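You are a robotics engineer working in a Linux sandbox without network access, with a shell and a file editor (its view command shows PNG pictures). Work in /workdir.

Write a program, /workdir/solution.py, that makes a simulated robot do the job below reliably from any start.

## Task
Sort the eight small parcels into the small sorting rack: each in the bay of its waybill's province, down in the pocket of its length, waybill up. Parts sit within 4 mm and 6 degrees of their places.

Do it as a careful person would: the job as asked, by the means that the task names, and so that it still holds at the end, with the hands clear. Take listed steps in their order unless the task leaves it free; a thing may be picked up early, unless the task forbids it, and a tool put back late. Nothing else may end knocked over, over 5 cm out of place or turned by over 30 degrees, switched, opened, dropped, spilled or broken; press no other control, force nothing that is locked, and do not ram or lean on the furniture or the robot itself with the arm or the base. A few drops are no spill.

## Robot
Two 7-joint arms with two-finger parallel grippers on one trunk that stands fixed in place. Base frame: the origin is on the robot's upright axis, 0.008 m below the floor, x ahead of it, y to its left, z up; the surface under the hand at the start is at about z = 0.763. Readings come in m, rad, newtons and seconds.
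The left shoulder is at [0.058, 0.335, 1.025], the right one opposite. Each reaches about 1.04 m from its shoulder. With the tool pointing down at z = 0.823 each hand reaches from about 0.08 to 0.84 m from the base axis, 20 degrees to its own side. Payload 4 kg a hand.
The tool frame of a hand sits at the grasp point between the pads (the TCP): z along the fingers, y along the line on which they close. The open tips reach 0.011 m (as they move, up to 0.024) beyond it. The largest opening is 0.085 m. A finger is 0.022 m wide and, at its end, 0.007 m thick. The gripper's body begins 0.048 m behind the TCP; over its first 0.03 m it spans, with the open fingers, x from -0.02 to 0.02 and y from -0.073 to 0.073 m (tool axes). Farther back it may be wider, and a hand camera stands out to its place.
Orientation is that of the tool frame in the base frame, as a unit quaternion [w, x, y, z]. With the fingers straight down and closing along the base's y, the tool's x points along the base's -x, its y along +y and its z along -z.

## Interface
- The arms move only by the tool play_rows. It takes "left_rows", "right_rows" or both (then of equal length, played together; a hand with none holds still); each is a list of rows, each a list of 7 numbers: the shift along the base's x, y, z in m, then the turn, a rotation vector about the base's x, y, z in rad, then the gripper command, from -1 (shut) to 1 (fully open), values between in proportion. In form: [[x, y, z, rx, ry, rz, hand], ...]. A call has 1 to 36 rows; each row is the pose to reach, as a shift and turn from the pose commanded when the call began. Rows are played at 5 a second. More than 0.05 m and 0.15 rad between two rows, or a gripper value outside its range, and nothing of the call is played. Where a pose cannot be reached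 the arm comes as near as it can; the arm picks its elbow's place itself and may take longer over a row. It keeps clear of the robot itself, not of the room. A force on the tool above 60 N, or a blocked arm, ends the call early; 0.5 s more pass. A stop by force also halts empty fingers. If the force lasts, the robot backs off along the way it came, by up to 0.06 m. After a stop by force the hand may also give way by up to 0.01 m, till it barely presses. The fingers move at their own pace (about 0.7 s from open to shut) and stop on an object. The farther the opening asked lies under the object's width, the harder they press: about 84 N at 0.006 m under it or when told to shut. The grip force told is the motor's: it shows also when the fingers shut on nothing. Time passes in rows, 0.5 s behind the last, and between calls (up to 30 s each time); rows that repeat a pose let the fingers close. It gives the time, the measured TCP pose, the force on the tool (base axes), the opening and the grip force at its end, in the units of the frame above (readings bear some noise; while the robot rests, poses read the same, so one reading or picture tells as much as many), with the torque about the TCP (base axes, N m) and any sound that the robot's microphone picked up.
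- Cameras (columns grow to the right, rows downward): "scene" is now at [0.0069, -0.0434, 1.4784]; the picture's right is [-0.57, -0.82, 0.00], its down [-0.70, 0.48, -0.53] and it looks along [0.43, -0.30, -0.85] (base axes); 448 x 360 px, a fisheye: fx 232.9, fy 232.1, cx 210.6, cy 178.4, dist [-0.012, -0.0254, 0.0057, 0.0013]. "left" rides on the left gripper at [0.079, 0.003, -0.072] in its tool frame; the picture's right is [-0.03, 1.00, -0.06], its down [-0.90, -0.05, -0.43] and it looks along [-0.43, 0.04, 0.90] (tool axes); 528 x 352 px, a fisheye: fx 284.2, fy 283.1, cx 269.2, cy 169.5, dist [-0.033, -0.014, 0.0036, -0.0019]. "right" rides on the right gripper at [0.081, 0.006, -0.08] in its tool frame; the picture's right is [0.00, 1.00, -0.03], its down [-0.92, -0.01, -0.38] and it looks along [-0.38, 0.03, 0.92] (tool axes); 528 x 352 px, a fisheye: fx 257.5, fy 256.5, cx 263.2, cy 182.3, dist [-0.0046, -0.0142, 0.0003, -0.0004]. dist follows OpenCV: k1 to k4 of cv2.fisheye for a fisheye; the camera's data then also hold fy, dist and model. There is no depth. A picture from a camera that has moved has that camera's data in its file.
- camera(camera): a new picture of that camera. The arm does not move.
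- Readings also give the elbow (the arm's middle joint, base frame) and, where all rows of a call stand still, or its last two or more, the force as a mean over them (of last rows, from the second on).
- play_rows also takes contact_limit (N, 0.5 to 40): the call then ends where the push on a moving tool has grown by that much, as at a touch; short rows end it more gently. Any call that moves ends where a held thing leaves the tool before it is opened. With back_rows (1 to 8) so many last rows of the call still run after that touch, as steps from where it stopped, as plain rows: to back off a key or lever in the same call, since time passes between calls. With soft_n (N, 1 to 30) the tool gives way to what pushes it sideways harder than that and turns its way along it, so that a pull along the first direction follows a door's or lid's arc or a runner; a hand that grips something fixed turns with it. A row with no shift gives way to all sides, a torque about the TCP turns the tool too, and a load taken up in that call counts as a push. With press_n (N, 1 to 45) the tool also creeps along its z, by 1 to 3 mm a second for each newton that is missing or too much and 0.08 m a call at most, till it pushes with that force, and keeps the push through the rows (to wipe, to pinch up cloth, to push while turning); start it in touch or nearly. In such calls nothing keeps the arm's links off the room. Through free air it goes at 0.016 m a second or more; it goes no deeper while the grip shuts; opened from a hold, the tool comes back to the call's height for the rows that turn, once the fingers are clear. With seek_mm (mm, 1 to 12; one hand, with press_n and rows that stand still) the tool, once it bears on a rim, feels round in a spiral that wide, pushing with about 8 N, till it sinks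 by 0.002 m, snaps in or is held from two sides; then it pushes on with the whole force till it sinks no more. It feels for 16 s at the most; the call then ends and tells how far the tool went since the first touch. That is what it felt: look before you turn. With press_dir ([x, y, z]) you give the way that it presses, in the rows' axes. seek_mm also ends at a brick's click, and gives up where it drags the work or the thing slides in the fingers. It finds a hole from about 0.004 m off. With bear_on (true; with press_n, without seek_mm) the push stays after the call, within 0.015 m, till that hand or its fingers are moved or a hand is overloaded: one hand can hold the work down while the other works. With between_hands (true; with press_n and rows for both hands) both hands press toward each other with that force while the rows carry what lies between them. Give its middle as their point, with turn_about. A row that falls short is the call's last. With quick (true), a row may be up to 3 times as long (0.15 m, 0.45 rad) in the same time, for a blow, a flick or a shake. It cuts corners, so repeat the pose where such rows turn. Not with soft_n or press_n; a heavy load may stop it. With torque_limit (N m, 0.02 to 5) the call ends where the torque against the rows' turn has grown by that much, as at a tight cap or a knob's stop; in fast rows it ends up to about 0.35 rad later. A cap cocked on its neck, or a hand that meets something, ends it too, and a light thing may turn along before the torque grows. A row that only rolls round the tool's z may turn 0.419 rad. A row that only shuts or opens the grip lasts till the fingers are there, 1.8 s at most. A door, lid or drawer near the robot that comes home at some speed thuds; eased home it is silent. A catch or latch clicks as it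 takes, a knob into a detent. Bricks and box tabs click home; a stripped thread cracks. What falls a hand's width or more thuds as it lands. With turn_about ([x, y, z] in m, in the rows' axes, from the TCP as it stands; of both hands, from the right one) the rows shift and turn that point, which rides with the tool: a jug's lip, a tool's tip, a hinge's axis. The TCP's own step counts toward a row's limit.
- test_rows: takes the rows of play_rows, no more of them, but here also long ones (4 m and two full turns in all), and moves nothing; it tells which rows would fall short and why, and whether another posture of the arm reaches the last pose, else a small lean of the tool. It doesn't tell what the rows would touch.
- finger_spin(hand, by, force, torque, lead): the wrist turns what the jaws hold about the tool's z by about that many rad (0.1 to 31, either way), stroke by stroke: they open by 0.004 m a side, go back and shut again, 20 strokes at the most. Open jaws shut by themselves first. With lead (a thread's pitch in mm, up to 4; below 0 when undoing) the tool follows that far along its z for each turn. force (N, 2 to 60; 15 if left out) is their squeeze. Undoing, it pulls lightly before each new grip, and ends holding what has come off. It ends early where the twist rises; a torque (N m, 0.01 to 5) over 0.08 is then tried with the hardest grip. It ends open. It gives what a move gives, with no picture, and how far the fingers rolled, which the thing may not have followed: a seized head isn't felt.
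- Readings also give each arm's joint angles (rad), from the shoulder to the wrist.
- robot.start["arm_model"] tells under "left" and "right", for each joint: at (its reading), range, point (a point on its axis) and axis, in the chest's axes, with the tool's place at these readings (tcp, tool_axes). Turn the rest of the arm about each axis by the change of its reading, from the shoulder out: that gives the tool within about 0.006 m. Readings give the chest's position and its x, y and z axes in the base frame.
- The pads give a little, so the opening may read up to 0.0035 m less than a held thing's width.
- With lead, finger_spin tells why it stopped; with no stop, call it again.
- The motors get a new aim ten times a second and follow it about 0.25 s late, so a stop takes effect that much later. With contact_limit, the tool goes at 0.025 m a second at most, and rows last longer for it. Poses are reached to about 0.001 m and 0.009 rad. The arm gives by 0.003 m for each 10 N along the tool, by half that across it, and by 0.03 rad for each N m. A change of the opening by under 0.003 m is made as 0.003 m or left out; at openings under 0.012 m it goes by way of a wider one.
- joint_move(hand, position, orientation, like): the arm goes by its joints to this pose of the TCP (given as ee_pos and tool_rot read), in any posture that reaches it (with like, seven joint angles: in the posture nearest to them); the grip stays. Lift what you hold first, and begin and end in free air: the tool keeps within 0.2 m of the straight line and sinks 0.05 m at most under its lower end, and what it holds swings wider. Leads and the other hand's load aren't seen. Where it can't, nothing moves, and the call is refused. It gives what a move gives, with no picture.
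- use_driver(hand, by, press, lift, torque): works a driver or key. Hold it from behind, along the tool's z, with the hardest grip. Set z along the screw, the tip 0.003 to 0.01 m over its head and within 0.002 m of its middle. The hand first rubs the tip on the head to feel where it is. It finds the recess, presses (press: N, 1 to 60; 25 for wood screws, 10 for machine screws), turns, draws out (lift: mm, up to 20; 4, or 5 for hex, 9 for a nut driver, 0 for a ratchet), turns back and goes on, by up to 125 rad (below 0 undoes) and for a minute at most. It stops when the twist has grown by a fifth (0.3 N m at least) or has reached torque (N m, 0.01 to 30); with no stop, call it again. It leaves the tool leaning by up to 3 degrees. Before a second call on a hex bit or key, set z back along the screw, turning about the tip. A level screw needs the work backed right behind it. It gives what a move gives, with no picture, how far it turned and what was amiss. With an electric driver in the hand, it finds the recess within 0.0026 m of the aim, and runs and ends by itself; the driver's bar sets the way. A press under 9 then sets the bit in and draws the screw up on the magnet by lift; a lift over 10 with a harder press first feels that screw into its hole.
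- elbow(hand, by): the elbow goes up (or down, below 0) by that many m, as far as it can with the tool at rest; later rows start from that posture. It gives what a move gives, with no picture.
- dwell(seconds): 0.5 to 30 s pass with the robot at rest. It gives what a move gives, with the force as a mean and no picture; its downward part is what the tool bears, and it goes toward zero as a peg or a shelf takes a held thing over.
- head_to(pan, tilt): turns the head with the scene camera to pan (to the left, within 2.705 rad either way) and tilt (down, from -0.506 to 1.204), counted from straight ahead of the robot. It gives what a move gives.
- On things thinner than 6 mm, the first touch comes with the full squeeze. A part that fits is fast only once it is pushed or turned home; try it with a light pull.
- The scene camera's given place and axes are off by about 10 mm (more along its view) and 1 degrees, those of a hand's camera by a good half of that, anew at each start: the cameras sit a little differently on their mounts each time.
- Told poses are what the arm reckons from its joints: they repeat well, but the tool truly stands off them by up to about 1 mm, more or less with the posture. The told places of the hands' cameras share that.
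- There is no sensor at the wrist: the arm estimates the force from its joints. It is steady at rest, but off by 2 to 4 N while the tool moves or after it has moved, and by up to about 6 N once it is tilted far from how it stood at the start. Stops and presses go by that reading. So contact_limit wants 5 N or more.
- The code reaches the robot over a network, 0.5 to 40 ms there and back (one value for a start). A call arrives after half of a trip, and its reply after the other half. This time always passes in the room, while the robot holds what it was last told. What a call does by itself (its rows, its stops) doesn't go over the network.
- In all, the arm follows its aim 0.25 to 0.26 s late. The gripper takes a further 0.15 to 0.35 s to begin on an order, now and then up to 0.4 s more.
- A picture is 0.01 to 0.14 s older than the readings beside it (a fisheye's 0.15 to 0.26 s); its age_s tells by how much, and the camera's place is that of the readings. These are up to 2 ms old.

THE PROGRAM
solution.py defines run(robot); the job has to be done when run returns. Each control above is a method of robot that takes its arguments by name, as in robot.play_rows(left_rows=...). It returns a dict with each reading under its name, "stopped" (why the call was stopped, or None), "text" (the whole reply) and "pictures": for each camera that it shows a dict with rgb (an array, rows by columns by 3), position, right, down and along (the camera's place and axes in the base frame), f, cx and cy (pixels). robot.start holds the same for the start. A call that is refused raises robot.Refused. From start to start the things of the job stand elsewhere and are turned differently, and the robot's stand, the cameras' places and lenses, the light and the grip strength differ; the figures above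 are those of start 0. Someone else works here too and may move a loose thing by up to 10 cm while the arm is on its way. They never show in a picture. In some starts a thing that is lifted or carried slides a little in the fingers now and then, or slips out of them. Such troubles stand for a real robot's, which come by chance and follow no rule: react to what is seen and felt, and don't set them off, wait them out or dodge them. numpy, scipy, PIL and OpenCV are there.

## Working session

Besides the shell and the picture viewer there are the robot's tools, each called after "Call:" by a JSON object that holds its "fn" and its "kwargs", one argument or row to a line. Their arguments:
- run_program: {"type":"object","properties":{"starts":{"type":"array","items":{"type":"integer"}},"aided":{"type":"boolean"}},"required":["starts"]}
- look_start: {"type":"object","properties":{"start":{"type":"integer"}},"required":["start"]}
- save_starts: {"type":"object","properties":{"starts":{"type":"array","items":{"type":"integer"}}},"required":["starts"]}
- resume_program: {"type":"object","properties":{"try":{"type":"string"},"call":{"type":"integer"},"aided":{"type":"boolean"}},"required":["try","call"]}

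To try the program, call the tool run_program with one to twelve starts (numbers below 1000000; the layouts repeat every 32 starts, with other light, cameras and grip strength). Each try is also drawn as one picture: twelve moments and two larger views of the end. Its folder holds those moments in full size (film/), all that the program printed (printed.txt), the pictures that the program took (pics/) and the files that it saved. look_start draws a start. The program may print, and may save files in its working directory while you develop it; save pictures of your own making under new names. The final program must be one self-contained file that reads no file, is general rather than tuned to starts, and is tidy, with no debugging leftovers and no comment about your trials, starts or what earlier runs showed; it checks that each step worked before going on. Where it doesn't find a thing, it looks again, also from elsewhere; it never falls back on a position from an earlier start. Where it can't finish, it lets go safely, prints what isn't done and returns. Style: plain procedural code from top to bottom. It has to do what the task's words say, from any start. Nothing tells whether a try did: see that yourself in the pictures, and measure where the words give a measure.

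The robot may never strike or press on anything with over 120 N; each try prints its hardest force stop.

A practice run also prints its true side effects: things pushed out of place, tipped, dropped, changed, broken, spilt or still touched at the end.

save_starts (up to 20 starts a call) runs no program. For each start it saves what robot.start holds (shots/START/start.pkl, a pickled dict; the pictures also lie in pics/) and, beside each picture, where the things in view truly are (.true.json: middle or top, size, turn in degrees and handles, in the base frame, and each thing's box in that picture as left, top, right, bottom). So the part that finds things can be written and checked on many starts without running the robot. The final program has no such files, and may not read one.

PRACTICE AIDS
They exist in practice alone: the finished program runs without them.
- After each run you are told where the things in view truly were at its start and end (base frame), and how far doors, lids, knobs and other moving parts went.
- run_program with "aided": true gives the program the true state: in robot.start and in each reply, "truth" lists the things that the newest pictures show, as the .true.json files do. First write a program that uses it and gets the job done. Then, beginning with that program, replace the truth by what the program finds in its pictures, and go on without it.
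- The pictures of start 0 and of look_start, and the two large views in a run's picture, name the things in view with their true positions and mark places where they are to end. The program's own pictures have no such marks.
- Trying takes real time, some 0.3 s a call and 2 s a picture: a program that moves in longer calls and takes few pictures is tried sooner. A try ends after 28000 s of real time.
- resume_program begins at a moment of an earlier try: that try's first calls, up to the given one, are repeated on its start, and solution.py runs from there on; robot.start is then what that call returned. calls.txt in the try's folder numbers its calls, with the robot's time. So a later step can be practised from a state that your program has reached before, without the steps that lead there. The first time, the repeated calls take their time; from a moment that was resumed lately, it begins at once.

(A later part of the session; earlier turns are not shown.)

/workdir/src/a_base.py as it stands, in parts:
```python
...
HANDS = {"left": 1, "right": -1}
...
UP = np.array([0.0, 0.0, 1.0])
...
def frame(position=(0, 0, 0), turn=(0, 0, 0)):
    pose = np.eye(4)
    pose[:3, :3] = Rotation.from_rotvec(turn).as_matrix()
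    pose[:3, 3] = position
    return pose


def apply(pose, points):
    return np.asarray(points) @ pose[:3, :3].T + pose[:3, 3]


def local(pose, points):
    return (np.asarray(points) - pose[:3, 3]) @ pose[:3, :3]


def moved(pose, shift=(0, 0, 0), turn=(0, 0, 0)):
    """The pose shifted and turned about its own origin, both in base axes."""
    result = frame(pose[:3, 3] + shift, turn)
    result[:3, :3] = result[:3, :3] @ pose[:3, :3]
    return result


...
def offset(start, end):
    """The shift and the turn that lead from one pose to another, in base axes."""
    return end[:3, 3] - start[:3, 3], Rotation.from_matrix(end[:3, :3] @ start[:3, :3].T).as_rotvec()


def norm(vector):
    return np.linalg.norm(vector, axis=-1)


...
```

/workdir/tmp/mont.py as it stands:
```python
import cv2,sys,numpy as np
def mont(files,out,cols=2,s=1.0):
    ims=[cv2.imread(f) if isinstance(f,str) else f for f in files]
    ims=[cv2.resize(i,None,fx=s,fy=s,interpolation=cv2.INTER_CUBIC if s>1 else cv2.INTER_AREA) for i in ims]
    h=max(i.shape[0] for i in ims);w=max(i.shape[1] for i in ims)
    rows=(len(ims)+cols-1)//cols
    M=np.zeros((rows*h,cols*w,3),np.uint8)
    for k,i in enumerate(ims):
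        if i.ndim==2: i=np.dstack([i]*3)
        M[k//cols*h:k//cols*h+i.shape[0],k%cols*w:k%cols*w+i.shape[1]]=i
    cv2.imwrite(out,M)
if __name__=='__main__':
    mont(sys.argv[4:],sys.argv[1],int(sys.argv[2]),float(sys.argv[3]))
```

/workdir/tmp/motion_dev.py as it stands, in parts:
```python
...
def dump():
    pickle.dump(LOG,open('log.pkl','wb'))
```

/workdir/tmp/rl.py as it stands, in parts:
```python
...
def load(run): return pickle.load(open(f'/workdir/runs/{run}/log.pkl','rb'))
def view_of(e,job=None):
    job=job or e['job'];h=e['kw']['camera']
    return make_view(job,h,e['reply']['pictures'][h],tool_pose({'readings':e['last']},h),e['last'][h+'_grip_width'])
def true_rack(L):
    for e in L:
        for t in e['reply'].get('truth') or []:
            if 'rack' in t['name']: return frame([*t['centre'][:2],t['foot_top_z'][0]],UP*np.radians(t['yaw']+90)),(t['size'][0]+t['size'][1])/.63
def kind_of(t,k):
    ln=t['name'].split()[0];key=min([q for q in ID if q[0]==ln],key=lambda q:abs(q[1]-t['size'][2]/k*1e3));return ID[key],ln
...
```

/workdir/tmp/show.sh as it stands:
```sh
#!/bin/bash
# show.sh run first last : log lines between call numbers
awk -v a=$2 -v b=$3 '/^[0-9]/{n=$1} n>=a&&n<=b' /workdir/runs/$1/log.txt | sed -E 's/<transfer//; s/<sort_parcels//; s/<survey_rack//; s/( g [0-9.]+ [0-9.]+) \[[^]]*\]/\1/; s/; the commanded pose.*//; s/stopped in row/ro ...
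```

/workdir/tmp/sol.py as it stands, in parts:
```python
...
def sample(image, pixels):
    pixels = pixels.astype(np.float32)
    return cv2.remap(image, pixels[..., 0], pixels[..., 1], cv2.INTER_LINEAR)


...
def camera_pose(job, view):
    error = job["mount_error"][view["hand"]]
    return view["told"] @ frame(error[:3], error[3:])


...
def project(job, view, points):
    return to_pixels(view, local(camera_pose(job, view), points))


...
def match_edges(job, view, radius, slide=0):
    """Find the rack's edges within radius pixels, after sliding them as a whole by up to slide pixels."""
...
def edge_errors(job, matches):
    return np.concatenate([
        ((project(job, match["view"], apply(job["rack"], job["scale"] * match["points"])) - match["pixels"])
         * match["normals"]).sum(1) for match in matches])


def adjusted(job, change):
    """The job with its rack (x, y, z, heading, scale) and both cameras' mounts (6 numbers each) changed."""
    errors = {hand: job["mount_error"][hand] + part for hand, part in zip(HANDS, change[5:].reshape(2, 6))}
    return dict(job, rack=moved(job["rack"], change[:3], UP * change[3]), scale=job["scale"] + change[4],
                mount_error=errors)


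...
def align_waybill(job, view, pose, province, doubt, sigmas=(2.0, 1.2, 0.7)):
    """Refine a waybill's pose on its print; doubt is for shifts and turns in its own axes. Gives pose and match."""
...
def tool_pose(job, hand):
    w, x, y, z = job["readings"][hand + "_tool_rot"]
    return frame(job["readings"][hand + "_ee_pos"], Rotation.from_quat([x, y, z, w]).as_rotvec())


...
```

View /workdir/tmp/a.png

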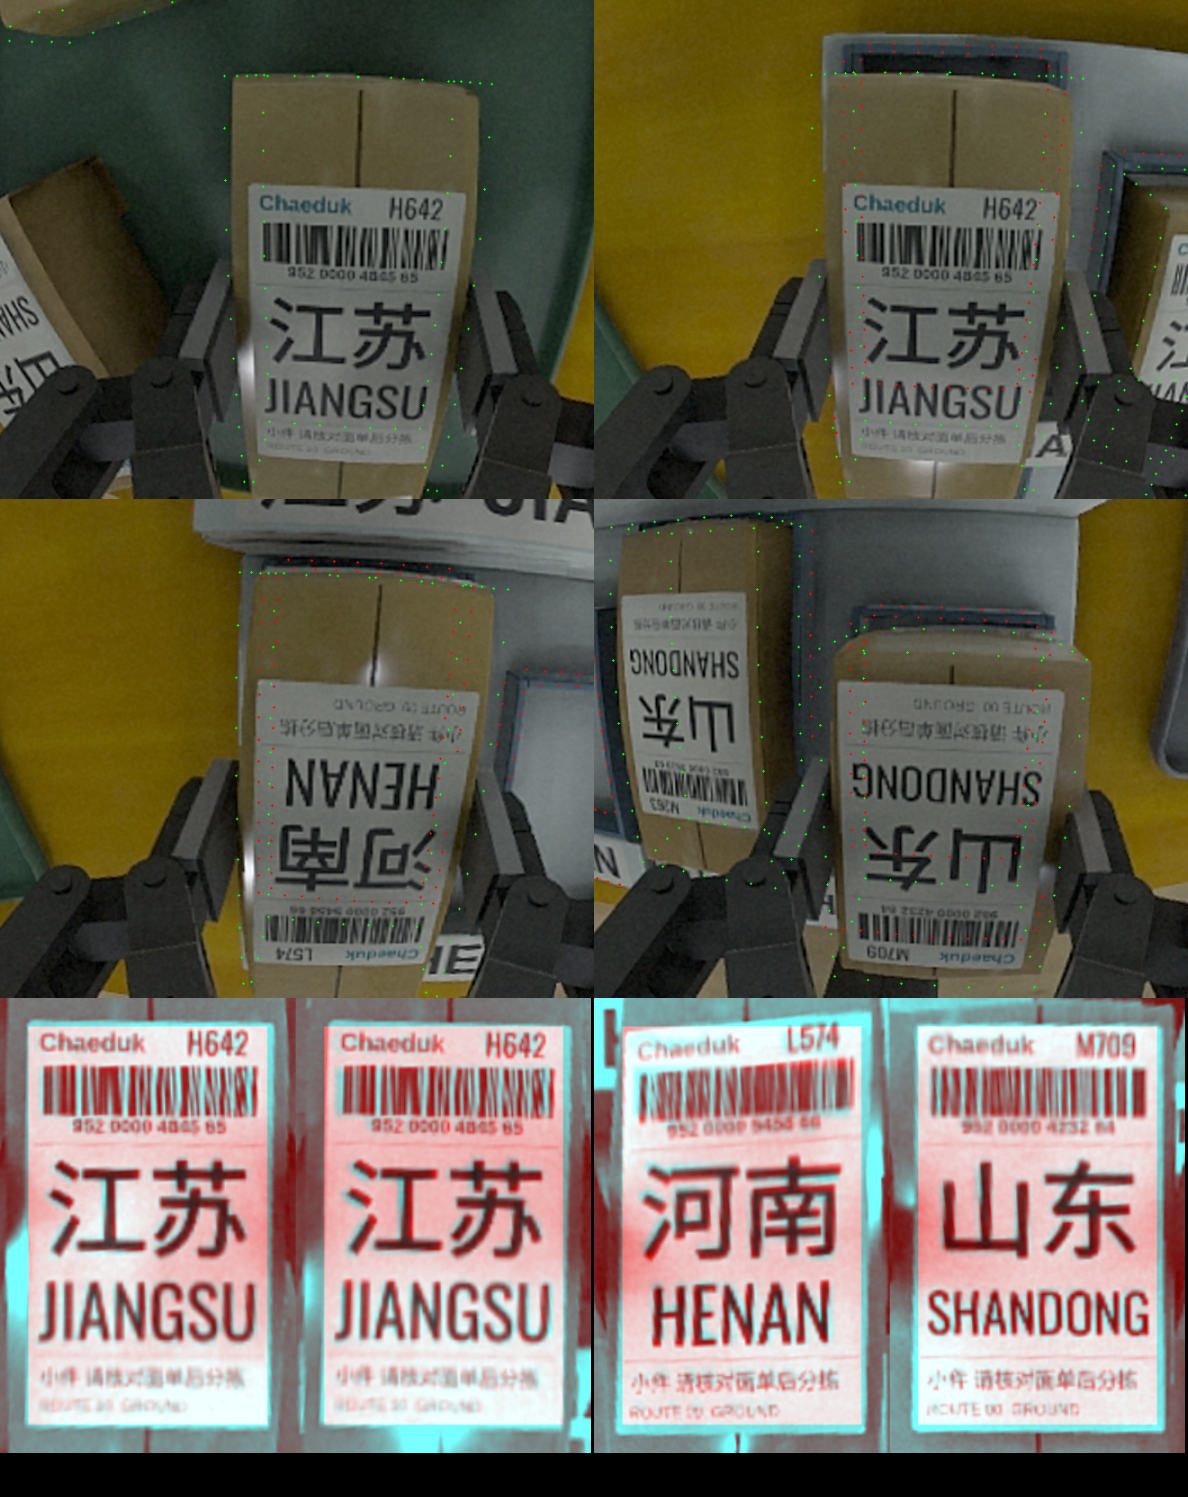

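```bash
cd /workdir/tmp && cat > t6.py <<'E'
from rl import *
for run in ('009_start0','009_start15'):
  L=load(run);R,k=true_rack(L)
  for e in L[40:]:
    if e['name']=='camera' and e['chain'].startswith(('grip_parcel','reach_for')):
      job=e['job'];v=view_of(e);T=v['tool']
      t=min([t for t in e['reply']['truth'] if 'small p' in t['name']],key=lambda t:norm(T[:2,3]-t['centre'][:2]));kd=kind_of(t,k)
      P=frame([*t['centre'][:2],t['foot_top_z'][1]],UP*np.radians(t['yaw']+90))
      Q,m=align_waybill(job,v,P,kd[0],(0.01, 0.01, 0.01, 0.2, 0.2, 0.2))
      d=np.linalg.inv(P)@Q;print(np.r_[d[:3,3]*1e3,np.degrees(Rotation.from_matrix(d[:3,:3]).as_rotvec())],end=' ')
      if 'grip' in e['chain']: print(e['n'],v['hand'][0],kd[0][:3],kd[1][0],round(T[:2,0]@P[:2,0]),t['tilt'],round(m,2))
  E={}
  for a,e in zip(L[39:],L[40:]):
    if e['name']=='play_rows' and not e['reply']['stopped'] and 'move' in e['chain']:
      h='left' if 'left_rows' in e['kw'] else 'right';r=np.array(e['kw'][h+'_rows'][-1])
      want=moved(tool_pose({'readings':a['last']},h),r[:3],r[3:6]);s,w=offset(want,tool_pose({'readings':e['last']},h))
      E.setdefault((e['chain'],'contact_limit' in e['kw'],len(e['kw'][h+'_rows'])>12),[]).append(np.r_[s*1e3,np.degrees(w)])
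  for c,x in E.items(): print(c,len(x),np.round(np.mean(x,0),2).tolist(),np.round(np.std(x,0),2).tolist())
E
python3 t6.py; ./show.sh 009_start15 115 145 | grep -v PIC | cut -c1-150
```

```text
[-0.  -0.3  3.9 -1.4 -1.1  0.5] [-0.1 -0.4  4.2 -1.5 -0.9  0.7] [-1.2 -0.5  2.2 -3.5  1.6  1.7] 50 r HEN s 1 0 0.87
[ 0.8 -0.6  3.4 -0.5  0.2 -0.8] [0.6 0.  4.  1.3 0.3 0.2] [ 1.6  0.4  1.9 -0.5 -0.6 -0.7] 67 r SHA l -1 0 0.96
[ 1.   0.1  3.5  0.5 -0.2 -0.1] [ 1.2 -0.   3.6  0.3 -0.4 -0.1] [ 0.7  0.3  2.9 -0.1 -1.   0.1] 83 r ZHE l -1 0 0.96
[-0.6 -0.2  3.5 -0.7  0.2 -0.4] [-0.1 -0.2  4.6 -1.7 -1.1  0. ] [-1.2 -0.1  3.  -1.5  0.8  0.3] 100 r SHA s 1 0 0.92
[ 0.5 -0.5  4.   1.8 -0.   0.4] [ 1.1 -0.2  3.3  0.9 -0.2  0.2] [ 1.7 -0.3  2.5  0.4 -1.   0.3] 117 r JIA l -1 0 0.96
[-0.8  0.4  5.5 -0.8 -2.4 -0.1] [-1.4  0.8  3.2 -1.   1.4  0.2] [-2.3  0.1  2.8 -4.3  1.8  1.1] 135 r ZHE s 1 0 0.91
[-0.1  0.2  4.8 -1.8 -1.4 -0.3] [ 0.2  0.5  4.2 -1.2 -0.3 -0.4] [-0.2  0.6  3.1 -1.8 -0.2 -0.3] 154 l JIA s 1 0 0.91
[ 0.7  0.1  4.4 -0.6 -1.2 -0. ] [ 1.   0.1  4.9 -0.4 -1.  -0.1] [ 0.6  1.1  2.8  0.2  0.5 -0.4] 171 l HEN l 1 0 0.92
('move<travel<park<make_room<look_at<look_at_trays', False, False) 1 [0.1, 0.5, 0.5, 0.02, -0.19, -0.11] [0.0, 0.0, 0.0, 0.0, 0.0, 0.0]
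('move<travel<look_at<look_at_trays', False, False) 1 [0.73, 0.1, -0.71, -0.11, 0.07, -0.02] [0.0, 0.0, 0.0, 0.0, 0.0, 0.0]
('move<travel<reach_for<transfer', False, True) 8 [-0.21, -0.29, -0.0, -0.05, -0.12, 0.0] [0.52, 0.22, 0.38, 0.17, 0.13, 0.27]
('move<reach_for<transfer', False, False) 8 [-0.05, 0.05, -0.13, -0.1, 0.01, -0.06] [0.67, 0.29, 0.43, 0.12, 0.15, 0.17]
('move<reach_for<transfer', True, False) 8 [0.22, 0.18, 0.1, 0.09, 0.03, 0.11] [0.42, 0.37, 0.49, 0.13, 0.15, 0.16]
('move<put_in_pocket<transfer', False, True) 8 [-0.01, 0.14, -0.42, -0.01, 0.15, 0.01] [0.27, 0.5, 0.57, 0.24, 0.19, 0.1]
('move<put_in_pocket<transfer', False, False) 12 [0.01, -0.17, -0.1, 0.01, 0.0, 0.0] [0.22, 0.32, 0.5, 0.12, 0.1, 0.25]
('move<put_in_pocket<transfer', True, False) 8 [-0.32, 0.13, 0.06, 0.01, -0.04, -0.05] [0.25, 0.26, 0.23, 0.16, 0.12, 0.14]
('move<let_go<transfer', False, False) 8 [0.15, 0.04, 0.16, 0.03, -0.01, 0.04] [0.19, 0.25, 0.42, 0.05, 0.06, 0.06]
('move<travel<park<make_room<reach_for<transfer', False, True) 1 [-0.2, 0.02, 0.5, -0.21, 0.05, -0.15] [0.0, 0.0, 0.0, 0.0, 0.0, 0.0]
('move<travel<look_at', False, False) 1 [-0.0, -0.15, 0.63, 0.18, 0.19, 0.27] [0.0, 0.0, 0.0, 0.0, 0.0, 0.0]
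('move<travel<park', False, True) 1 [0.0, 0.7, 0.2, -0.32, -0.06, -0.16] [0.0, 0.0, 0.0, 0.0, 0.0, 0.0]
[ 0.6  0.   2.9 -1.8 -1.3  0.7] [ 1.  -0.1  2.5 -1.1 -0.8  0.6] [-0.5 -0.1 -0.4 -1.2  1.5  0.7] 47 r JIA s 1 0 0.93
[-0.3  0.4  1.6 -0.5 -0.8 -0.3] [-0.3  0.4  1.8 -0.2 -0.3 -0.2] [ 0.7  0.5 -0.2 -0.1 -2.  -0.1] 65 r SHA l -1 0 0.93
[ 0.9  0.3  4.1 -1.  -0.5 -0.2] [ 1.2  0.1  3.2 -0.6  0.  -0.3] [ 0.2  0.3  1.7 -2.2  0.8  1.1] 84 l JIA l 1 0 0.9
[ 0.1 -0.3  2.2  0.6 -0.2  0.6] [ 0.  -0.3  1.7  0.9 -0.1  0.7] [ 1.   0.2 -0.3 -0.4 -1.6  0.3] 114 l HEN l -1 0 0.92
[  0.6   4.3  -4.2 -10.   -1.6  -0.1] [ 1.3  4.5 -5.1 -9.9 -1.6 -0.1] [ 2.5  2.9 -4.2 -5.6 -2.5  0. ] 127 l HEN l -1 6 0.92
[-0.8 -0.   4.2  1.8  0.5  0.4] [-0.2  0.1  1.8 -0.4 -0.2 -0.5] [ 0.6  0.2  0.1  0.7 -1.6  0.7] 157 l SHA s -1 0 0.89
[-0.1 -0.4  2.7  1.5  0.1  0.5] [ 0.1 -0.3  2.1  1.3 -0.8  1.1] [ 0.1  0.1  0.2 -0.5 -0.5  0.6] 179 l ZHE s -1 0 0.91
[ 0.   0.1  2.3  0.3 -1.   0.1] [ 0.3  0.2  1.9  0.2 -0.4  0.1] [ 1.1  0.2 -0.   0.2 -2.2  0.3] 194 r ZHE s -1 0 0.96
[-0.2 -0.3  2.   0.6  0.  -0.3] [-0.3 -0.2  1.5  0.4 -0.3 -0.4] [ 0.5  0.5 -0.7  0.6 -1.6 -0.1] 212 r HEN s -1 0 0.94
[ 1.6 -0.   3.8 -0.5 -0.8 -0.2] [ 1.1 -0.   2.8 -1.  -0.3 -0. ] [ 0.3 -0.3  0.6 -1.8  1.3  1.4] 229 r ZHE l 1 0 0.91
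('move<travel<reach_for<transfer', False, True) 9 [-0.33, 0.02, -0.07, 0.02, -0.04, 0.03] [0.2, 0.38, 0.3, 0.18, 0.17, 0.17]
('move<reach_for<transfer', False, False) 10 [0.1, -0.08, 0.12, 0.04, 0.02, 0.05] [0.26, 0.41, 0.38, 0.17, 0.16, 0.16]
('move<reach_for<transfer', True, False) 10 [-0.05, -0.0, -0.12, -0.0, 0.02, 0.04] [0.38, 0.26, 0.32, 0.17, 0.14, 0.15]
('move<put_in_pocket<transfer', False, True) 8 [-0.12, -0.25, -0.47, -0.07, 0.06, -0.03] [0.38, 0.29, 0.37, 0.1, 0.08, 0.2]
('move<put_in_pocket<transfer', False, False) 19 [0.1, 0.13, -0.08, -0.03, 0.06, -0.07] [0.54, 0.48, 0.49, 0.15, 0.14, 0.18]
('move<put_in_pocket<transfer', True, False) 6 [-0.22, -0.05, 0.33, 0.11, -0.01, 0.03] [0.4, 0.37, 0.29, 0.13, 0.19, 0.07]
('move<let_go<transfer', False, False) 10 [0.06, 0.14, -0.06, -0.0, -0.01, 0.01] [0.41, 0.34, 0.4, 0.01, 0.08, 0.03]
('move<travel<park<make_room<reach_for<transfer', False, True) 2 [0.2, 0.1, -0.3, 0.16, -0.06, -0.27] [0.1, 0.4, 0.1, 0.1, 0.0, 0.07]
('move<travel<look_at<transfer', False, False) 4 [-0.19, -0.07, 0.02, 0.09, -0.15, -0.01] [0.38, 0.63, 0.37, 0.13, 0.08, 0.08]
('move<travel<reach_for<transfer', False, False) 2 [0.1, -0.38, -0.14, -0.21, -0.03, -0.19] [0.13, 0.05, 0.1, 0.19, 0.04, 0.08]
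('move<travel<park<make_room<look_at<look_at_trays', False, True) 1 [0.0, 1.0, 0.6, -0.1, -0.19, -0.13] [0.0, 0.0, 0.0, 0.0, 0.0, 0.0]
('move<travel<look_at<look_at_trays', False, False) 2 [0.6, 0.04, -0.51, 0.08, 0.13, 0.19] [0.28, 0.06, 0.42, 0.24, 0.06, 0.01]
('move<travel<park<make_room<look_at<look_at_trays', False, False) 1 [-0.8, -0.1, 0.7, -0.23, -0.19, -0.03] [0.0, 0.0, 0.0, 0.0, 0.0, 0.0]
('move<travel<look_at', False, True) 1 [-0.84, -0.26, 0.49, -0.27, 0.07, 0.18] [0.0, 0.0, 0.0, 0.0, 0.0, 0.0]
('move<travel<park', False, True) 1 [0.3, -0.1, 0.1, 0.26, 0.17, -0.19] [0.0, 0.0, 0.0, 0.0, 0.0, 0.0]
115 211.7 l move<put_in_pocket [721.2 413.1 886.5] [29.3 14.3 -0.3] F [0.9, 0.9, 0.8] g 0.0492 0.1 STOP row 5: the held thing left the tool
116 212.8 l set_opening<let_go [721.2 413.1 886.6] [29.3 14.3 -0.3] F [1.3, 1.3, 0.7] g 0.058 0.1 
117 214.5 l move<let_go [721.3 413.1 935.9] [29.3 14.3 -0.3] F [-0.9, 0.3, 0.3] g 0.058 0.1 
118 217.0 l move<travel<look_at [668.2 386.2 1019.7] [-0. 23.1 0.2] F [0.7, 2.0, 0.1] g 0.0852 0.1 
 note_parcels [HENl, ZHEs, SHAs]
 plan_next {score: 1.4623, room: 0.0083, kind: (HENAN, long), hand: left, pocket: (HENAN, long), flip: -1, grip: ([0. , -0. , 0.25]), opening: 0.0713}
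120 220.7 l move<travel<reach_for [728.3 407.7 880.5] [30.3 14.2 -0.4] F [0.0, 1.2, 1.0] g 0.0712 0.1 
 note_parcels [HENl]
122 222.5 l move<reach_for [729.3 408.6 849. ] [32.9 14.3 0.2] F [-0.4, 0.5, 0.3] g 0.0712 0.0 
 note_parcels [HENl]
124 225.3 l move<reach_for [728.9 407.7 808.7] [32.4 14.2 0. ] F [0.4, 1.6, 1.8] g 0.0712 0.0 
125 227.5 l set_opening<grip_parcel [728.7 407.6 808.8] [32.5 14.3 0.1] F [-0.6, 2.9, 0.2] g 0.0576 13.0 
126 228.6 l set_opening<grip_parcel [728.7 407.7 808.9] [32.5 14.4 -0. ] F [-0.8, 2.8, 0.5] g 0.0572 21.0 
 measure_held [-0.8 -1.8 -1.4 -178.6 16.4 -0.3]
128 234.4 l move<put_in_pocket [584.7 62. 902.2] [-10.7 16.3 -0.4] F [1.1, 1.6, -2.0] g 0.0572 20.5 
 measure_held [-0.9 -1.7 -1.3 -178.6 16.5 -0.5]
 fit_rack (0.75, 109, ([-0.3, -0.1, -0.1, 0.1]))
130 236.6 l move<put_in_pocket [584.4 61.7 842.4] [-10.7 16.4 -0.3] F [0.1, 0.3, -1.6] g 0.0572 20.8 
 measure_held [-0.8 -1.7 -1.2 -178.6 16.4 -0.7]
 fit_rack (0.71, 68, ([-0.5, -0.4, 0.2, -0. ]))
132 238.4 l move<put_in_pocket [584.5 61.6 833.2] [-10.4 16.6 -0.8] F [0.4, 0.2, -1.9] g 0.0572 20.7 STOP row 2: contact
 measure_held [-1.4 -1.8 0.6 -178.1 20.3 -0.9]
 fit_rack (0.76, 68, ([-0.1, -0.6, 0.2, -0. ]))
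134 240.2 l move<put_in_pocket [584.7 61.2 844.8] [-10. 20.3 -0.9] F [-0.7, 2.0, -1.8] g 0.0572 20.5 
 measure_held [-1.4 -1.7 0.6 -178. 20.5 -1. ]
 fit_rack (0.74, 67, ([-0.4, -0.1, 0.2, -0. ]))
136 242.1 l move<put_in_pocket [585.5 61.2 833.2] [-9.8 20.6 -1. ] F [0.7, -0.2, -1.6] g 0.0568 19.7 STOP row 2: contact
 measure_held [-1.2 -1.6 0.2 -177.5 22.1 -1.1]
 fit_rack (0.76, 61, ([-0.2, -0.1, 0.2, -0. ]))
138 243.7 l move<put_in_pocket [584. 62.4 844.3] [-9.9 21.7 -1.1] F [0.3, 0.9, -2.2] g 0.0568 20.0 
 measure_held [-0.3 -1.7 -0.9 -176.9 20.6 -1.1]
 fit_rack (0.75, 66, ([-0.2, -0.4, 0.2, -0. ]))
140 245.6 l move<put_in_pocket [582.3 60.7 828.8] [-8.8 20.8 -1.2] F [1.0, 0.8, -2.3] g 0.0568 19.7 STOP row 2: contact
 measure_held [-1.2 -1.6 -0.8 -178.3 16.6 -1. ]
 fit_rack (0.71, 56, ([-1.4, -0.4, -0.2, 0. ]))
142 247.4 l move<put_in_pocket [584.7 61.8 843.4] [-10.1 16.6 -0.6] F [0.1, 0.4, -2.6] g 0.0568 19.5 
 measure_held [-1.3 -1.6 -0.9 -178.8 16. -1.1]
 fit_rack (0.76, 73, ([-0.4, -0.3, 0.1, -0. ]))
144 249.2 l move<put_in_pocket [585.6 60.8 833.5] [-10.8 15.9 -1.2] F [0.8, 0.9, -1.8] g 0.0564 18.6 STOP row 2: contact
145 250.2 l move [585.2 61.2 833.5] [-10.8 15.9 -1.2] F [0.2, 1.3, -1.5] g 0.0564 18.9 STOP row 1: contact
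```

```bash
cd /workdir && cat > solution.py <<'E'
import numpy as np
def run(robot):
    g=2*(robot.start['right_grip_width']-0.003)/.085-1
    p0=np.array(robot.start['right_ee_pos']);a=np.radians(-2.2)
    for ax in (np.array([np.cos(a),np.sin(a),0]),np.array([-np.sin(a),np.cos(a),0])):
        at=0;o=''
        for d in (1.5,2.5,3.5,4.5,0,-1.5,-2.5,-3.5,-4.5,-5.5,0):
            r=robot.play_rows(right_rows=[[*(ax*(d-at)/1e3).tolist(),0,0,0,g]]*3);at=d
            t=min([t for t in robot.camera(camera='right')['truth'] if 'small p' in t['name']],key=lambda t:np.linalg.norm(p0-t['centre'])) if d in(4.5,-5.5) else None
            o+='%.1f: %.1f F%.1f %s| '%(d,(r['right_ee_pos']-p0)@ax*1e3,r['right_force']@ax,(t['centre'],t['tilt']) if t else '')
        print(o)
E
```

```text
(no output)
```

Call:
{"fn": "resume_program", "kwargs": {
  "try": "009_start0",
  "call": 72,
  "aided": true
}}

```text
start 0: the program ran to its end; ended at 179 s after 26 calls; force stops 0; side effects: small shandong long is still touched; picture: runs/010_start0/film.png
truly, at the start (base frame, m): long small parcel middle [0.619, 0.13, 0.788], turned 93.0 degrees; short small parcel middle [0.578, -0.559, 0.792], turned -131.0 degrees; short small parcel middle [0.761, 0.123, 0.79], turned -140.0 degrees; long small parcel middle [0.604, -0.444, 0.786], turned 99.0 degrees; short small parcel middle [0.755, -0.476, 0.793], turned -169.0 degrees; long small parcel middle [0.731, -0.57, 0.787], turned 101.0 degrees; long small parcel middle [0.761, 0.222, 0.79], turned -102.0 degrees; short small parcel middle [0.618, 0.261, 0.791], turned -87.0 degrees; small sorting rack middle [0.662, -0.158, 0.803], turned -92.0 degrees; green post tray middle [0.693, 0.175, 0.77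], turned -104.0 degrees; grey post tray middle [0.667, -0.514, 0.77], turned -97.0 degrees
truly, at the end (base frame, m): long small parcel middle [0.619, 0.13, 0.788], turned 93.0 degrees; short small parcel middle [0.577, -0.111, 0.803], turned -92.0 degrees; short small parcel middle [0.761, 0.123, 0.79], turned -140.0 degrees; long small parcel middle [0.592, -0.2, 0.798], turned 88.0 degrees; short small parcel middle [0.755, -0.476, 0.793], turned -169.0 degrees; long small parcel middle [0.731, -0.57, 0.787], turned 101.0 degrees; long small parcel middle [0.761, 0.222, 0.79], turned -102.0 degrees; short small parcel middle [0.618, 0.261, 0.791], turned -87.0 degrees; small sorting rack middle [0.662, -0.158, 0.803], turned -91.0 degrees; grey post tray middle [0.667, -0.514, 0.77], turned -97.0 degrees; green post tray middle [0.693, 0.175, 0.77], turned -104.0 degrees; parcel middle [1.013, -0.103, 0.816], turned -144.0 degrees
1.5: 1.1 F-2.8 | 2.5: 1.2 F-4.0 | 3.5: 1.3 F-4.9 | 4.5: 1.4 F-6.4 ([0.592, -0.2, 0.798], 0)| 0.0: 0.9 F-0.4 | -1.5: -0.3 F1.4 | -2.5: -1.4 F1.2 | -3.5: -2.8 F1.4 | -4.5: -3.4 F4.3 | -5.5: -3.4 F4.4 ([0.588, -0.2, 0.799], 1)| 0.0: 0.6 F-0.4 | 
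1.5: 1.5 F-1.3 | 2.5: 1.5 F-1.2 | 3.5: 2.1 F-2.9 | 4.5: 2.3 F-4.8 ([0.592, -0.198, 0.799], 1)| 0.0: 0.1 F-1.1 | -1.5: -1.7 F-1.7 | -2.5: -2.8 F-1.5 | -3.5: -3.2 F0.7 | -4.5: -3.2 F0.9 | -5.5: -3.3 F2.6 ([0.592, -0.203, 0.799], 1)| 0.0: 0.0 F-2.8 |
```

```bash
cd /workdir/tmp && cat > t7.py <<'E'
from rl import *
import copy
# bundle with lens terms and per-view nuisance
def bundle(job,views,scenes,lens_sd,view_sd):
    nv=len(views)
    sd=np.r_[(.01,.01,.01,.03,.03),np.tile(np.repeat((.006,.01),3),2),np.tile(lens_sd,2),np.tile(np.repeat(view_sd,3),nv)]
    def build(x,i):
        j=adjusted(job,x[:17]);v=dict(views[i]);l=x[17:27].reshape(2,5)[list(HANDS).index(v['hand'])];L=dict(v['lens'])
        L['f']*=1+l[0];L['fy']*=1+l[0]+l[1];L['cx']+=l[2];L['cy']+=l[3];L['dist']=np.array(L['dist'])+[l[4],0,0,0];v['lens']=L
        n=x[27+6*i:33+6*i];v['told']=v['told']@frame(n[:3],n[3:]);j['parcels']=scenes[i];return j,v
    x=np.zeros(len(sd));idx=np.flatnonzero(sd>0)
    for it in range(2):
        E=[];J=[]
        for i in range(nv):
            m=match_edges(*build(x,i),3)
            def err(x): j,v=build(x,i);return edge_errors(j,[dict(m,view=v)])
            e=err(x);Ji=np.zeros((len(e),len(idx)))
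            for c,q in enumerate(idx):
                if q<27 or (q-27)//6==i: y=x.copy();y[q]+=sd[q]*1e-3;Ji[:,c]=(err(y)-e)/1e-3
            E.append(e);J.append(Ji)
        E=np.concatenate(E);J=np.vstack(J);st=np.zeros(len(idx))
        for _ in range(8):
            w=1/(1+((E+J@st)*1.5)**2);H=J.T*w@J+np.eye(len(idx));st=-np.linalg.solve(H,J.T@(w*E)+x[idx]/sd[idx])
        x[idx]+=st*sd[idx]
    return x,np.median(abs(E+J@st))
np.set_printoptions(precision=2)
for run in ('009_start0','009_start15','007_start1'):
  L=load(run);R,k=true_rack(L);job=L[-1]['job']
  C=[e for e in L if e['name']=='camera' and 'survey' in e['chain']];V=[view_of(e,job) for e in C];S=[{}]*len(V)
  for ls,vs in (((0,)*5,(0,0)),((0,)*5,(.0005,.001)),((.01,0,0,0,0),(.0005,.001)),((.01,.003,3,3,.01),(.0005,.001))):
    x,r=bundle(job,V,S,ls,vs);j=adjusted(job,x[:17])
    print(run,round(r,3),(j['rack']-R)[:3,3]*1e3,round((j['scale']/k-1)*100,2),*[e*1e3 for e in j['mount_error'].values()],*(x[17:27].reshape(2,5)*[100,100,1,1,100]),x[27:].reshape(-1,6).std(0)*1e3)
E
python3 t7.py
```

```text
009_start0 0.451 [-0.65  0.11  0.06] 0.36 [ -0.77   9.09 -16.71   6.15   2.97   4.72] [-0.62  3.67 -3.73 -0.37  3.81  1.07] [0. 0. 0. 0. 0.] [0. 0. 0. 0. 0.] [0. 0. 0. 0. 0. 0.]
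009_start0 0.341 [-0.48  0.07  0.45] 0.13 [ -0.3    9.31 -16.33   7.2    1.4    5.28] [-0.24  3.47 -3.35 -0.71  2.81  1.83] [0. 0. 0. 0. 0.] [0. 0. 0. 0. 0.] [0.32 0.25 0.3  0.77 0.68 0.53]
009_start0 0.335 [-0.51  0.03  0.24] 0.58 [ -0.16   9.26 -14.84   6.58   1.08   4.95] [-0.16  3.44 -2.75 -1.53  2.45  1.5 ] [-0.79  0.    0.    0.    0.  ] [-0.55  0.    0.    0.    0.  ] [0.32 0.24 0.32 0.67 0.7  0.51]
009_start0 0.334 [-0.51  0.02  0.16] 0.58 [ -0.22   9.26 -14.83   7.93   1.07   5.17] [-0.17  3.5  -2.73 -2.46  2.53  1.7 ] [-0.68 -0.13 -0.04 -0.39 -0.15] [-0.48 -0.07  0.01  0.27 -0.04] [0.32 0.24 0.31 0.66 0.68 0.49]
009_start15 0.403 [-0.72  0.09  0.55] -0.32 [ 5.89 -0.36 -9.36  5.66 -6.55  2.79] [-0.8   0.58 -0.93 -4.46 11.02 12.33] [0. 0. 0. 0. 0.] [0. 0. 0. 0. 0.] [0. 0. 0. 0. 0. 0.]
009_start15 0.346 [-0.43  0.07  0.93] -0.1 [  6.18  -0.11 -10.4    6.42  -7.68   2.58] [-1.07  1.31 -1.89 -2.07 11.69 12.22] [0. 0. 0. 0. 0.] [0. 0. 0. 0. 0.] [0.21 0.23 0.19 0.82 0.82 0.22]
009_start15 0.336 [-0.46  0.06  0.56] 0.61 [ 6.07 -0.02 -9.8   6.17 -7.06  1.88] [-1.08  1.37 -1.   -2.65 11.9  11.44] [-0.74  0.    0.    0.    0.  ] [-0.84  0.    0.    0.    0.  ] [0.23 0.25 0.2  0.74 0.91 0.23]
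009_start15 0.336 [-0.46  0.07  0.51] 0.53 [ 6.24  0.06 -9.62  6.34 -3.04  2.82] [-0.95  1.3  -0.92 -1.07 13.23 12.3 ] [-0.64 -0.12  1.27  0.04 -0.07] [-0.63 -0.15  0.46 -0.44 -0.23] [0.23 0.25 0.19 0.73 0.86 0.21]
007_start1 0.423 [-1.14 -0.01  0.37] 0.22 [-1.36 -3.37  8.16 -7.55  4.7  -3.06] [-4.2   0.27  5.3  -0.25  9.17  4.15] [0. 0. 0. 0. 0.] [0. 0. 0. 0. 0.] [0. 0. 0. 0. 0. 0.]
007_start1 0.278 [-0.89  0.1   0.58] 0.31 [-1.12 -3.27  7.69 -7.79  2.83  3.14] [-3.02  0.38  5.02  0.16  4.91  9.15] [0. 0. 0. 0. 0.] [0. 0. 0. 0. 0.] [0.39 0.24 0.36 0.63 0.7  0.58]
007_start1 0.277 [-0.88  0.1   0.46] 0.57 [-1.11 -3.24  7.76 -7.97  2.78  3.09] [-3.03  0.36  5.41 -0.15  5.07  9.1 ] [-0.24  0.    0.    0.    0.  ] [-0.34  0.    0.    0.    0.  ] [0.41 0.23 0.37 0.61 0.77 0.58]
007_start1 0.278 [-0.89  0.07  0.43] 0.41 [-1.19 -3.45  7.63 -8.38  2.35  3.01] [-2.97  0.25  5.51  1.4   6.48  9.06] [ 0.11 -0.05 -0.19 -0.04 -0.42] [ 0.   -0.2   0.45 -0.5  -0.4 ] [0.41 0.25 0.37 0.57 0.64 0.52]
```

```bash
cd /workdir/tmp && cat > t8.py <<'E'
from rl import *
from scipy.optimize import least_squares
np.set_printoptions(precision=1)
def outline(job,v,Q):
    pts=[];nrm=[]
    for s in (1,-1):
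        for x in np.arange(-32,33,4): pts.append((x,22*s,0));nrm.append((0,s,0))
        for y in np.arange(-18,19,3): pts.append((36*s,y,0));nrm.append((s,0,0))
    pts=np.array(pts)/1e3;nrm=np.array(nrm,float);st=np.arange(-2.5,2.51,.125)/1e3
    prof=sample(np.ascontiguousarray(v['rgb'][...,2]),project(job,v,apply(Q,job['scale']*(pts[:,None]+st[:,None]*nrm[:,None]))))
    g=np.maximum(-np.diff(prof,axis=1),0)**4;d=(g*(st[1:]+st[:-1])/2).sum(1)/(g.sum(1)+1e-9)
    return pts,nrm,d
for run in ('009_start0','009_start15','007_start1'):
  L=load(run);R,k=true_rack(L);print(run,k)
  for e in L[40:]:
    if e['name']=='camera' and (e['chain'].startswith(('grip_parcel','reach_for')) or run[2]=='7' and e['n'] in(42,44,56)):
      job=dict(L[-1]['job'],scale=k);v=view_of(e,job);T=v['tool']
      t=min([t for t in e['reply']['truth'] if 'small p' in t['name']],key=lambda t:norm(T[:2,3]-t['centre'][:2]));kd=kind_of(t,k)
      P=frame([*t['centre'][:2],t['foot_top_z'][1]],UP*np.radians(t['yaw']+90))
      Q,m=align_waybill(job,v,P,kd[0],(0.01, 0.01, 0.01, 0.2, 0.2, 0.2))
      pts,nrm,d=outline(job,v,Q);W=apply(Q,k*(pts+d[:,None]*nrm));c=camera_pose(job,v)[:3,3]
      def res(x):
          F=Q@frame(x[:3],x[3:]);o=local(F,c);r=local(F,W)-o;h=o-r*(o[2]/r[:,2:]);return ((h/k-pts)*nrm).sum(1)*1e3
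      s=least_squares(res,np.zeros(6),loss='cauchy',f_scale=.15);Q2=Q@frame(s.x[:3],s.x[3:])
      d=np.linalg.inv(P)@Q2;print(np.r_[d[:3,3]*1e3,np.degrees(Rotation.from_matrix(d[:3,:3]).as_rotvec())],round(np.median(abs(s.fun)),2),end=' ')
      if 'grip' in e['chain'] or e['n']==56: print(e['n'],v['hand'][0],kd[0][:3],kd[1][0],round(T[:2,0]@P[:2,0]),t['tilt'])
L=load('009_start0')
mont([L[n]['reply']['pictures']['right']['rgb'][...,::-1].copy() for n in (50,107)],'a.png',1,2)
E
python3 t8.py
```

```text
009_start0 1.080952380952381
[ 0.  -0.2  6.  -6.6 -0.1  0.3] 0.08 [-0.3 -0.5  3.9 -0.1 -0.4  0.3] 0.09 [-1.  -0.9  2.3 -0.2  0.7  0.4] 0.05 50 r HEN s 1 0
[ 0.8 -0.5  3.5 -0.8  0.2 -0.6] 0.07 [ 0.8 -0.   3.4 -0.4  0.3 -0.7] 0.06 [ 1.2  0.3  2.4 -0.  -0.6 -0.5] 0.05 67 r SHA l -1 0
[ 1.   0.1  3.5 -0.6 -0.3 -0.2] 0.06 [ 1.2 -0.   4.  -0.4  0.5 -0.4] 0.05 [ 0.5  0.4  3.3 -0.1 -0.4 -0.1] 0.07 83 r ZHE l -1 0
[-0.8 -0.2  3.   0.3  0.2 -0.5] 0.05 [-0.5 -0.2  3.6  0.3 -0.  -0.5] 0.06 [-1.5 -0.2  2.1 -0.2  1.4 -0.2] 0.05 100 r SHA s 1 0
[ 0.6 -0.7  4.4 -0.3  0.6 -0.3] 0.05 [ 1.  -0.2  3.9 -0.4  0.5 -0.3] 0.06 [ 1.5 -0.4  2.6 -0.  -0.7 -0. ] 0.06 117 r JIA l -1 0
[-1.   0.3  4.1  2.  -0.9  0.1] 0.04 [-1.3  0.8  3.9 -1.7  0.1 -0. ] 0.06 [-2.1  0.4  4.1 -7.   0.4  0.2] 0.09 135 r ZHE s 1 0
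[-0.2  0.2  4.2 -0.9  0.1 -0.6] 0.06 [ 0.2  0.5  4.1 -0.7  0.2 -0.5] 0.06 [ 0.1  0.3  2.7 -0.5  2.2 -0.2] 0.08 154 l JIA s 1 0
[ 0.6 -0.1  4.2  2.5 -0.2 -0.3] 0.09 [ 0.7  0.   4.3  0.5 -0.2 -0.2] 0.07 [ 0.6  1.   2.3 -0.4  1.7  0. ] 0.07 171 l HEN l 1 0
009_start15 1.0666666666666667
[-0.2 -0.2  0.7  0.4 -0.1  0.1] 0.07 [ 0.1 -0.3  0.6  0.5 -0.1  0.1] 0.06 [-0.7 -0.3 -1.4  0.4  1.6  0.1] 0.08 47 r JIA s 1 0
[-0.2  0.4  1.5  0.1  0.3 -0.2] 0.09 [-0.   0.4  1.1 -1.   0.  -0.2] 0.05 [ 0.5  0.4 -0.4 -0.5 -1.4 -0.3] 0.06 65 r SHA l -1 0
[ 0.2  0.3  2.  -0.7 -0.3 -0.5] 0.09 [ 0.5 -0.   2.   1.2  0.1 -0.7] 0.11 [-0.4  0.1  0.3  0.2  1.   0.2] 0.08 84 l JIA l 1 0
[ 0.3 -0.3  1.7  0.1  0.5  0.4] 0.08 [ 0.4 -0.4  1.1 -0.1  0.2  0.5] 0.08 [ 1.  -0.1 -0.8 -0.4 -1.2  0.1] 0.08 114 l HEN l -1 0
[  0.4   4.2  -3.3 -11.3   0.3  -0.4] 0.05 [  0.6   4.4  -3.7 -11.3   0.2  -0.4] 0.08 [ 1.5  2.8 -3.2 -6.9 -1.4 -0.4] 0.09 127 l HEN l -1 6
[ 0.1 -0.1  1.8  0.3  0.2 -0.4] 0.07 [ 0.1  0.   1.1 -0.5  0.2 -0.5] 0.1 [ 0.6  0.  -0.3  0.1 -1.4 -0.5] 0.09 157 l SHA s -1 0
[ 0.1 -0.5  1.1  0.9  0.3  0.6] 0.11 [ 0.2 -0.4  1.  -1.4 -0.5  0.5] 0.1 [  0.3   0.9   1.6 -12.7   0.1   0.1] 0.11 179 l ZHE s -1 0
[ 0.3  0.5  3.4 -5.9 -2.2 -0.2] 0.09 [ 0.5  0.4  2.2 -3.4 -0.5 -0.1] 0.06 [ 0.8 -0.4  0.5  7.  -1.3  0.4] 0.12 194 r ZHE s -1 0
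[ 0.1 -0.3  1.3 -1.7 -0.  -0.3] 0.09 [-0.  -0.2  1.1 -0.1  0.  -0.4] 0.06 [ 0.5  0.4 -1.2 -0.2 -1.8 -0.5] 0.07 212 r HEN s -1 0
[ 0.8 -0.1  1.8 -0.  -0.2 -0.6] 0.08 [ 0.5 -0.1  1.6  0.3 -0.2 -0.6] 0.06 [-0.2 -0.4 -0.5  0.1  1.3  0.4] 0.04 229 r ZHE l 1 0
007_start1 0.9444444444444444
[ 0.   0.4  2.8 -0.4 -0.8  0.5] 0.1 [-0.2  0.4  2.4 -0.1 -0.2  0.6] 0.09 [ 0.3 -0.2  1.9 -0.2 -0.1 -0.1] 0.07 56 r ZHE l 1 0
```

View /workdir/tmp/a.png

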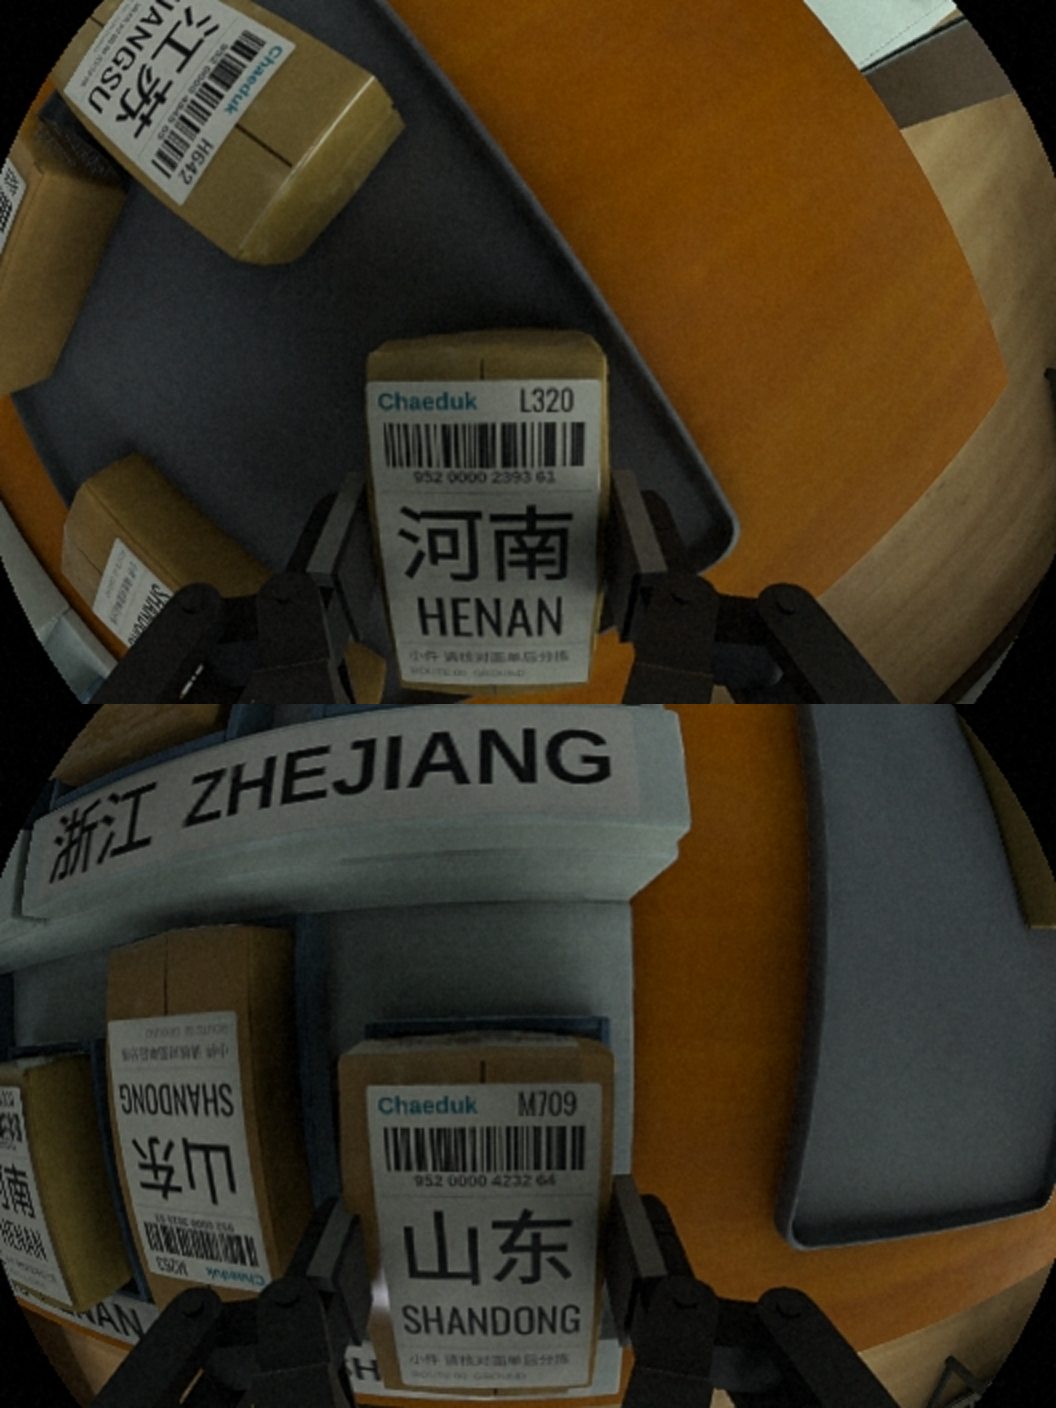

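```bash
cd /workdir && cat > solution.py <<'E'
import pickle
def run(robot):
    L=[]
    for o in (0.0725,0.054,0.0505,0.0,0.0725):
        r=robot.play_rows(right_rows=[[0,0,0,0,0,0,2*o/.085-1]]*3);print(o,r['right_grip_width'],r['right_grip_force'],r['right_ee_pos'],r['right_force'],[k for k in r if not k.startswith(('left','right','chest','head'))])
        L.append(dict(kw=dict(camera='right'),reply=robot.camera(camera='right'),last=r))
    pickle.dump(L,open('log.pkl','wb'))
E
```

```text
(no output)
```

Call:
{"fn": "resume_program", "kwargs": {
  "try": "009_start0",
  "call": 47,
  "aided": true
}}

```text
start 0: the program ran to its end; ended at 123 s after 10 calls; force stops 0; side effects: small henan short broken; picture: runs/011_start0/film.png
truly, at the start (base frame, m): long small parcel middle [0.619, 0.13, 0.788], turned 93.0 degrees; short small parcel middle [0.578, -0.559, 0.792], turned -131.0 degrees; short small parcel middle [0.761, 0.123, 0.79], turned -140.0 degrees; long small parcel middle [0.604, -0.444, 0.786], turned 99.0 degrees; short small parcel middle [0.755, -0.476, 0.793], turned -169.0 degrees; long small parcel middle [0.731, -0.57, 0.787], turned 101.0 degrees; long small parcel middle [0.761, 0.222, 0.79], turned -102.0 degrees; short small parcel middle [0.618, 0.261, 0.791], turned -87.0 degrees; small sorting rack middle [0.662, -0.158, 0.803], turned -92.0 degrees; green post tray middle [0.693, 0.175, 0.77], turned -104.0 degrees; grey post tray middle [0.667, -0.514, 0.77], turned -97.0 degrees
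truly, at the end (base frame, m): long small parcel middle [0.619, 0.13, 0.788], turned 93.0 degrees; short small parcel middle [0.579, -0.559, 0.792], turned -130.0 degrees; short small parcel middle [0.761, 0.123, 0.79], turned -140.0 degrees; long small parcel middle [0.604, -0.444, 0.786], turned 99.0 degrees; short small parcel middle [0.755, -0.476, 0.793], turned -169.0 degrees; long small parcel middle [0.731, -0.57, 0.787], turned 101.0 degrees; long small parcel middle [0.761, 0.222, 0.79], turned -102.0 degrees; short small parcel middle [0.618, 0.261, 0.791], turned -87.0 degrees; grey post tray middle [0.667, -0.514, 0.77], turned -97.0 degrees; small sorting rack middle [0.662, -0.158, 0.803], turned -92.0 degrees
0.0725 0.0733 0.1 [0.5779, -0.5588, 0.8161] [2.6, -2.6, 0.4] ['stopped', 'text', 'time_s', 'truth', 'pictures']
0.054 0.0559 10.5 [0.5777, -0.5588, 0.8162] [2.6, -1.6, 0.9] ['stopped', 'text', 'time_s', 'truth', 'pictures']
0.0505 0.0553 45.8 [0.5778, -0.5585, 0.8164] [3.4, -2.0, 1.6] ['stopped', 'text', 'time_s', 'truth', 'pictures']
0.0 0.0512 69.3 [0.5778, -0.5582, 0.8172] [0.7, -3.5, 4.1] ['stopped', 'text', 'time_s', 'heard', 'truth', 'pictures']
0.0725 0.0724 0.0 [0.5778, -0.5592, 0.8157] [0.4, -3.1, 1.6] ['stopped', 'text', 'time_s', 'truth', 'pictures']
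```

```bash
cd /workdir/tmp && cat > t9.py <<'E'
exec(open('t8.py').read().split('for run in')[0])
L0=load('009_start0');R,k=true_rack(L0);job=dict(L0[-1]['job'],scale=k);ims=[]
for e in load('011_start0'):
      v=view_of(e,job);T=v['tool']
      t=min([t for t in e['reply']['truth'] if 'small p' in t['name']],key=lambda t:norm(T[:2,3]-t['centre'][:2]));kd=kind_of(t,k)
      P=frame([*t['centre'][:2],t['foot_top_z'][1]],UP*np.radians(t['yaw']+90))
      Q,m=align_waybill(job,v,P,kd[0],(0.01, 0.01, 0.01, 0.2, 0.2, 0.2))
      pts,nrm,d=outline(job,v,Q);W=apply(Q,k*(pts+d[:,None]*nrm));c=camera_pose(job,v)[:3,3]
      def res(x):
          F=Q@frame(x[:3],x[3:]);o=local(F,c);r=local(F,W)-o;h=o-r*(o[2]/r[:,2:]);return ((h/k-pts)*nrm).sum(1)*1e3
      s=least_squares(res,np.zeros(6),loss='cauchy',f_scale=.15);Q2=Q@frame(s.x[:3],s.x[3:])
      for q in (Q,Q2): d=np.linalg.inv(P)@q;print(np.r_[d[:3,3]*1e3,np.degrees(Rotation.from_matrix(d[:3,:3]).as_rotvec())],end=' ')
      print(t['size'],t['tilt']);ims.append(v['grey'][150:,150:340])
mont([np.clip(np.dstack([ims[0],ims[0],i])*1.7,0,255).astype(np.uint8) for i in ims[1:]],'a.png',2,2.5)
E
python3 t9.py
```

```text
[ 0.1 -0.3  4.4 -1.3 -0.6  0.8] [-0.5 -0.5  3.5  0.2 -0.4  0.2] [0.056, 0.092, 0.05] 0
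[-2.5  0.   0.9 -1.3  4.   0.3] [-1.6 -0.3  2.8 -0.   0.3 -0.5] [0.056, 0.092, 0.05] 0
[-1.5 -0.4  1.9 -4.5  3.1  1.5] [-1.2 -0.9  2.1 -0.2  1.  -0.4] [0.056, 0.092, 0.05] 0
[-2.8  0.1 -0.5 -8.6  5.9  2.5] [ -2.1   0.5  -1.8 -10.1   2.9   0.3] [0.056, 0.092, 0.05] 0
[-2.4  0.4  0.8 -5.9  4.2  1.3] [-2.4  0.  -0.9 -2.1  4.4  0.6] [0.056, 0.092, 0.05] 0
```

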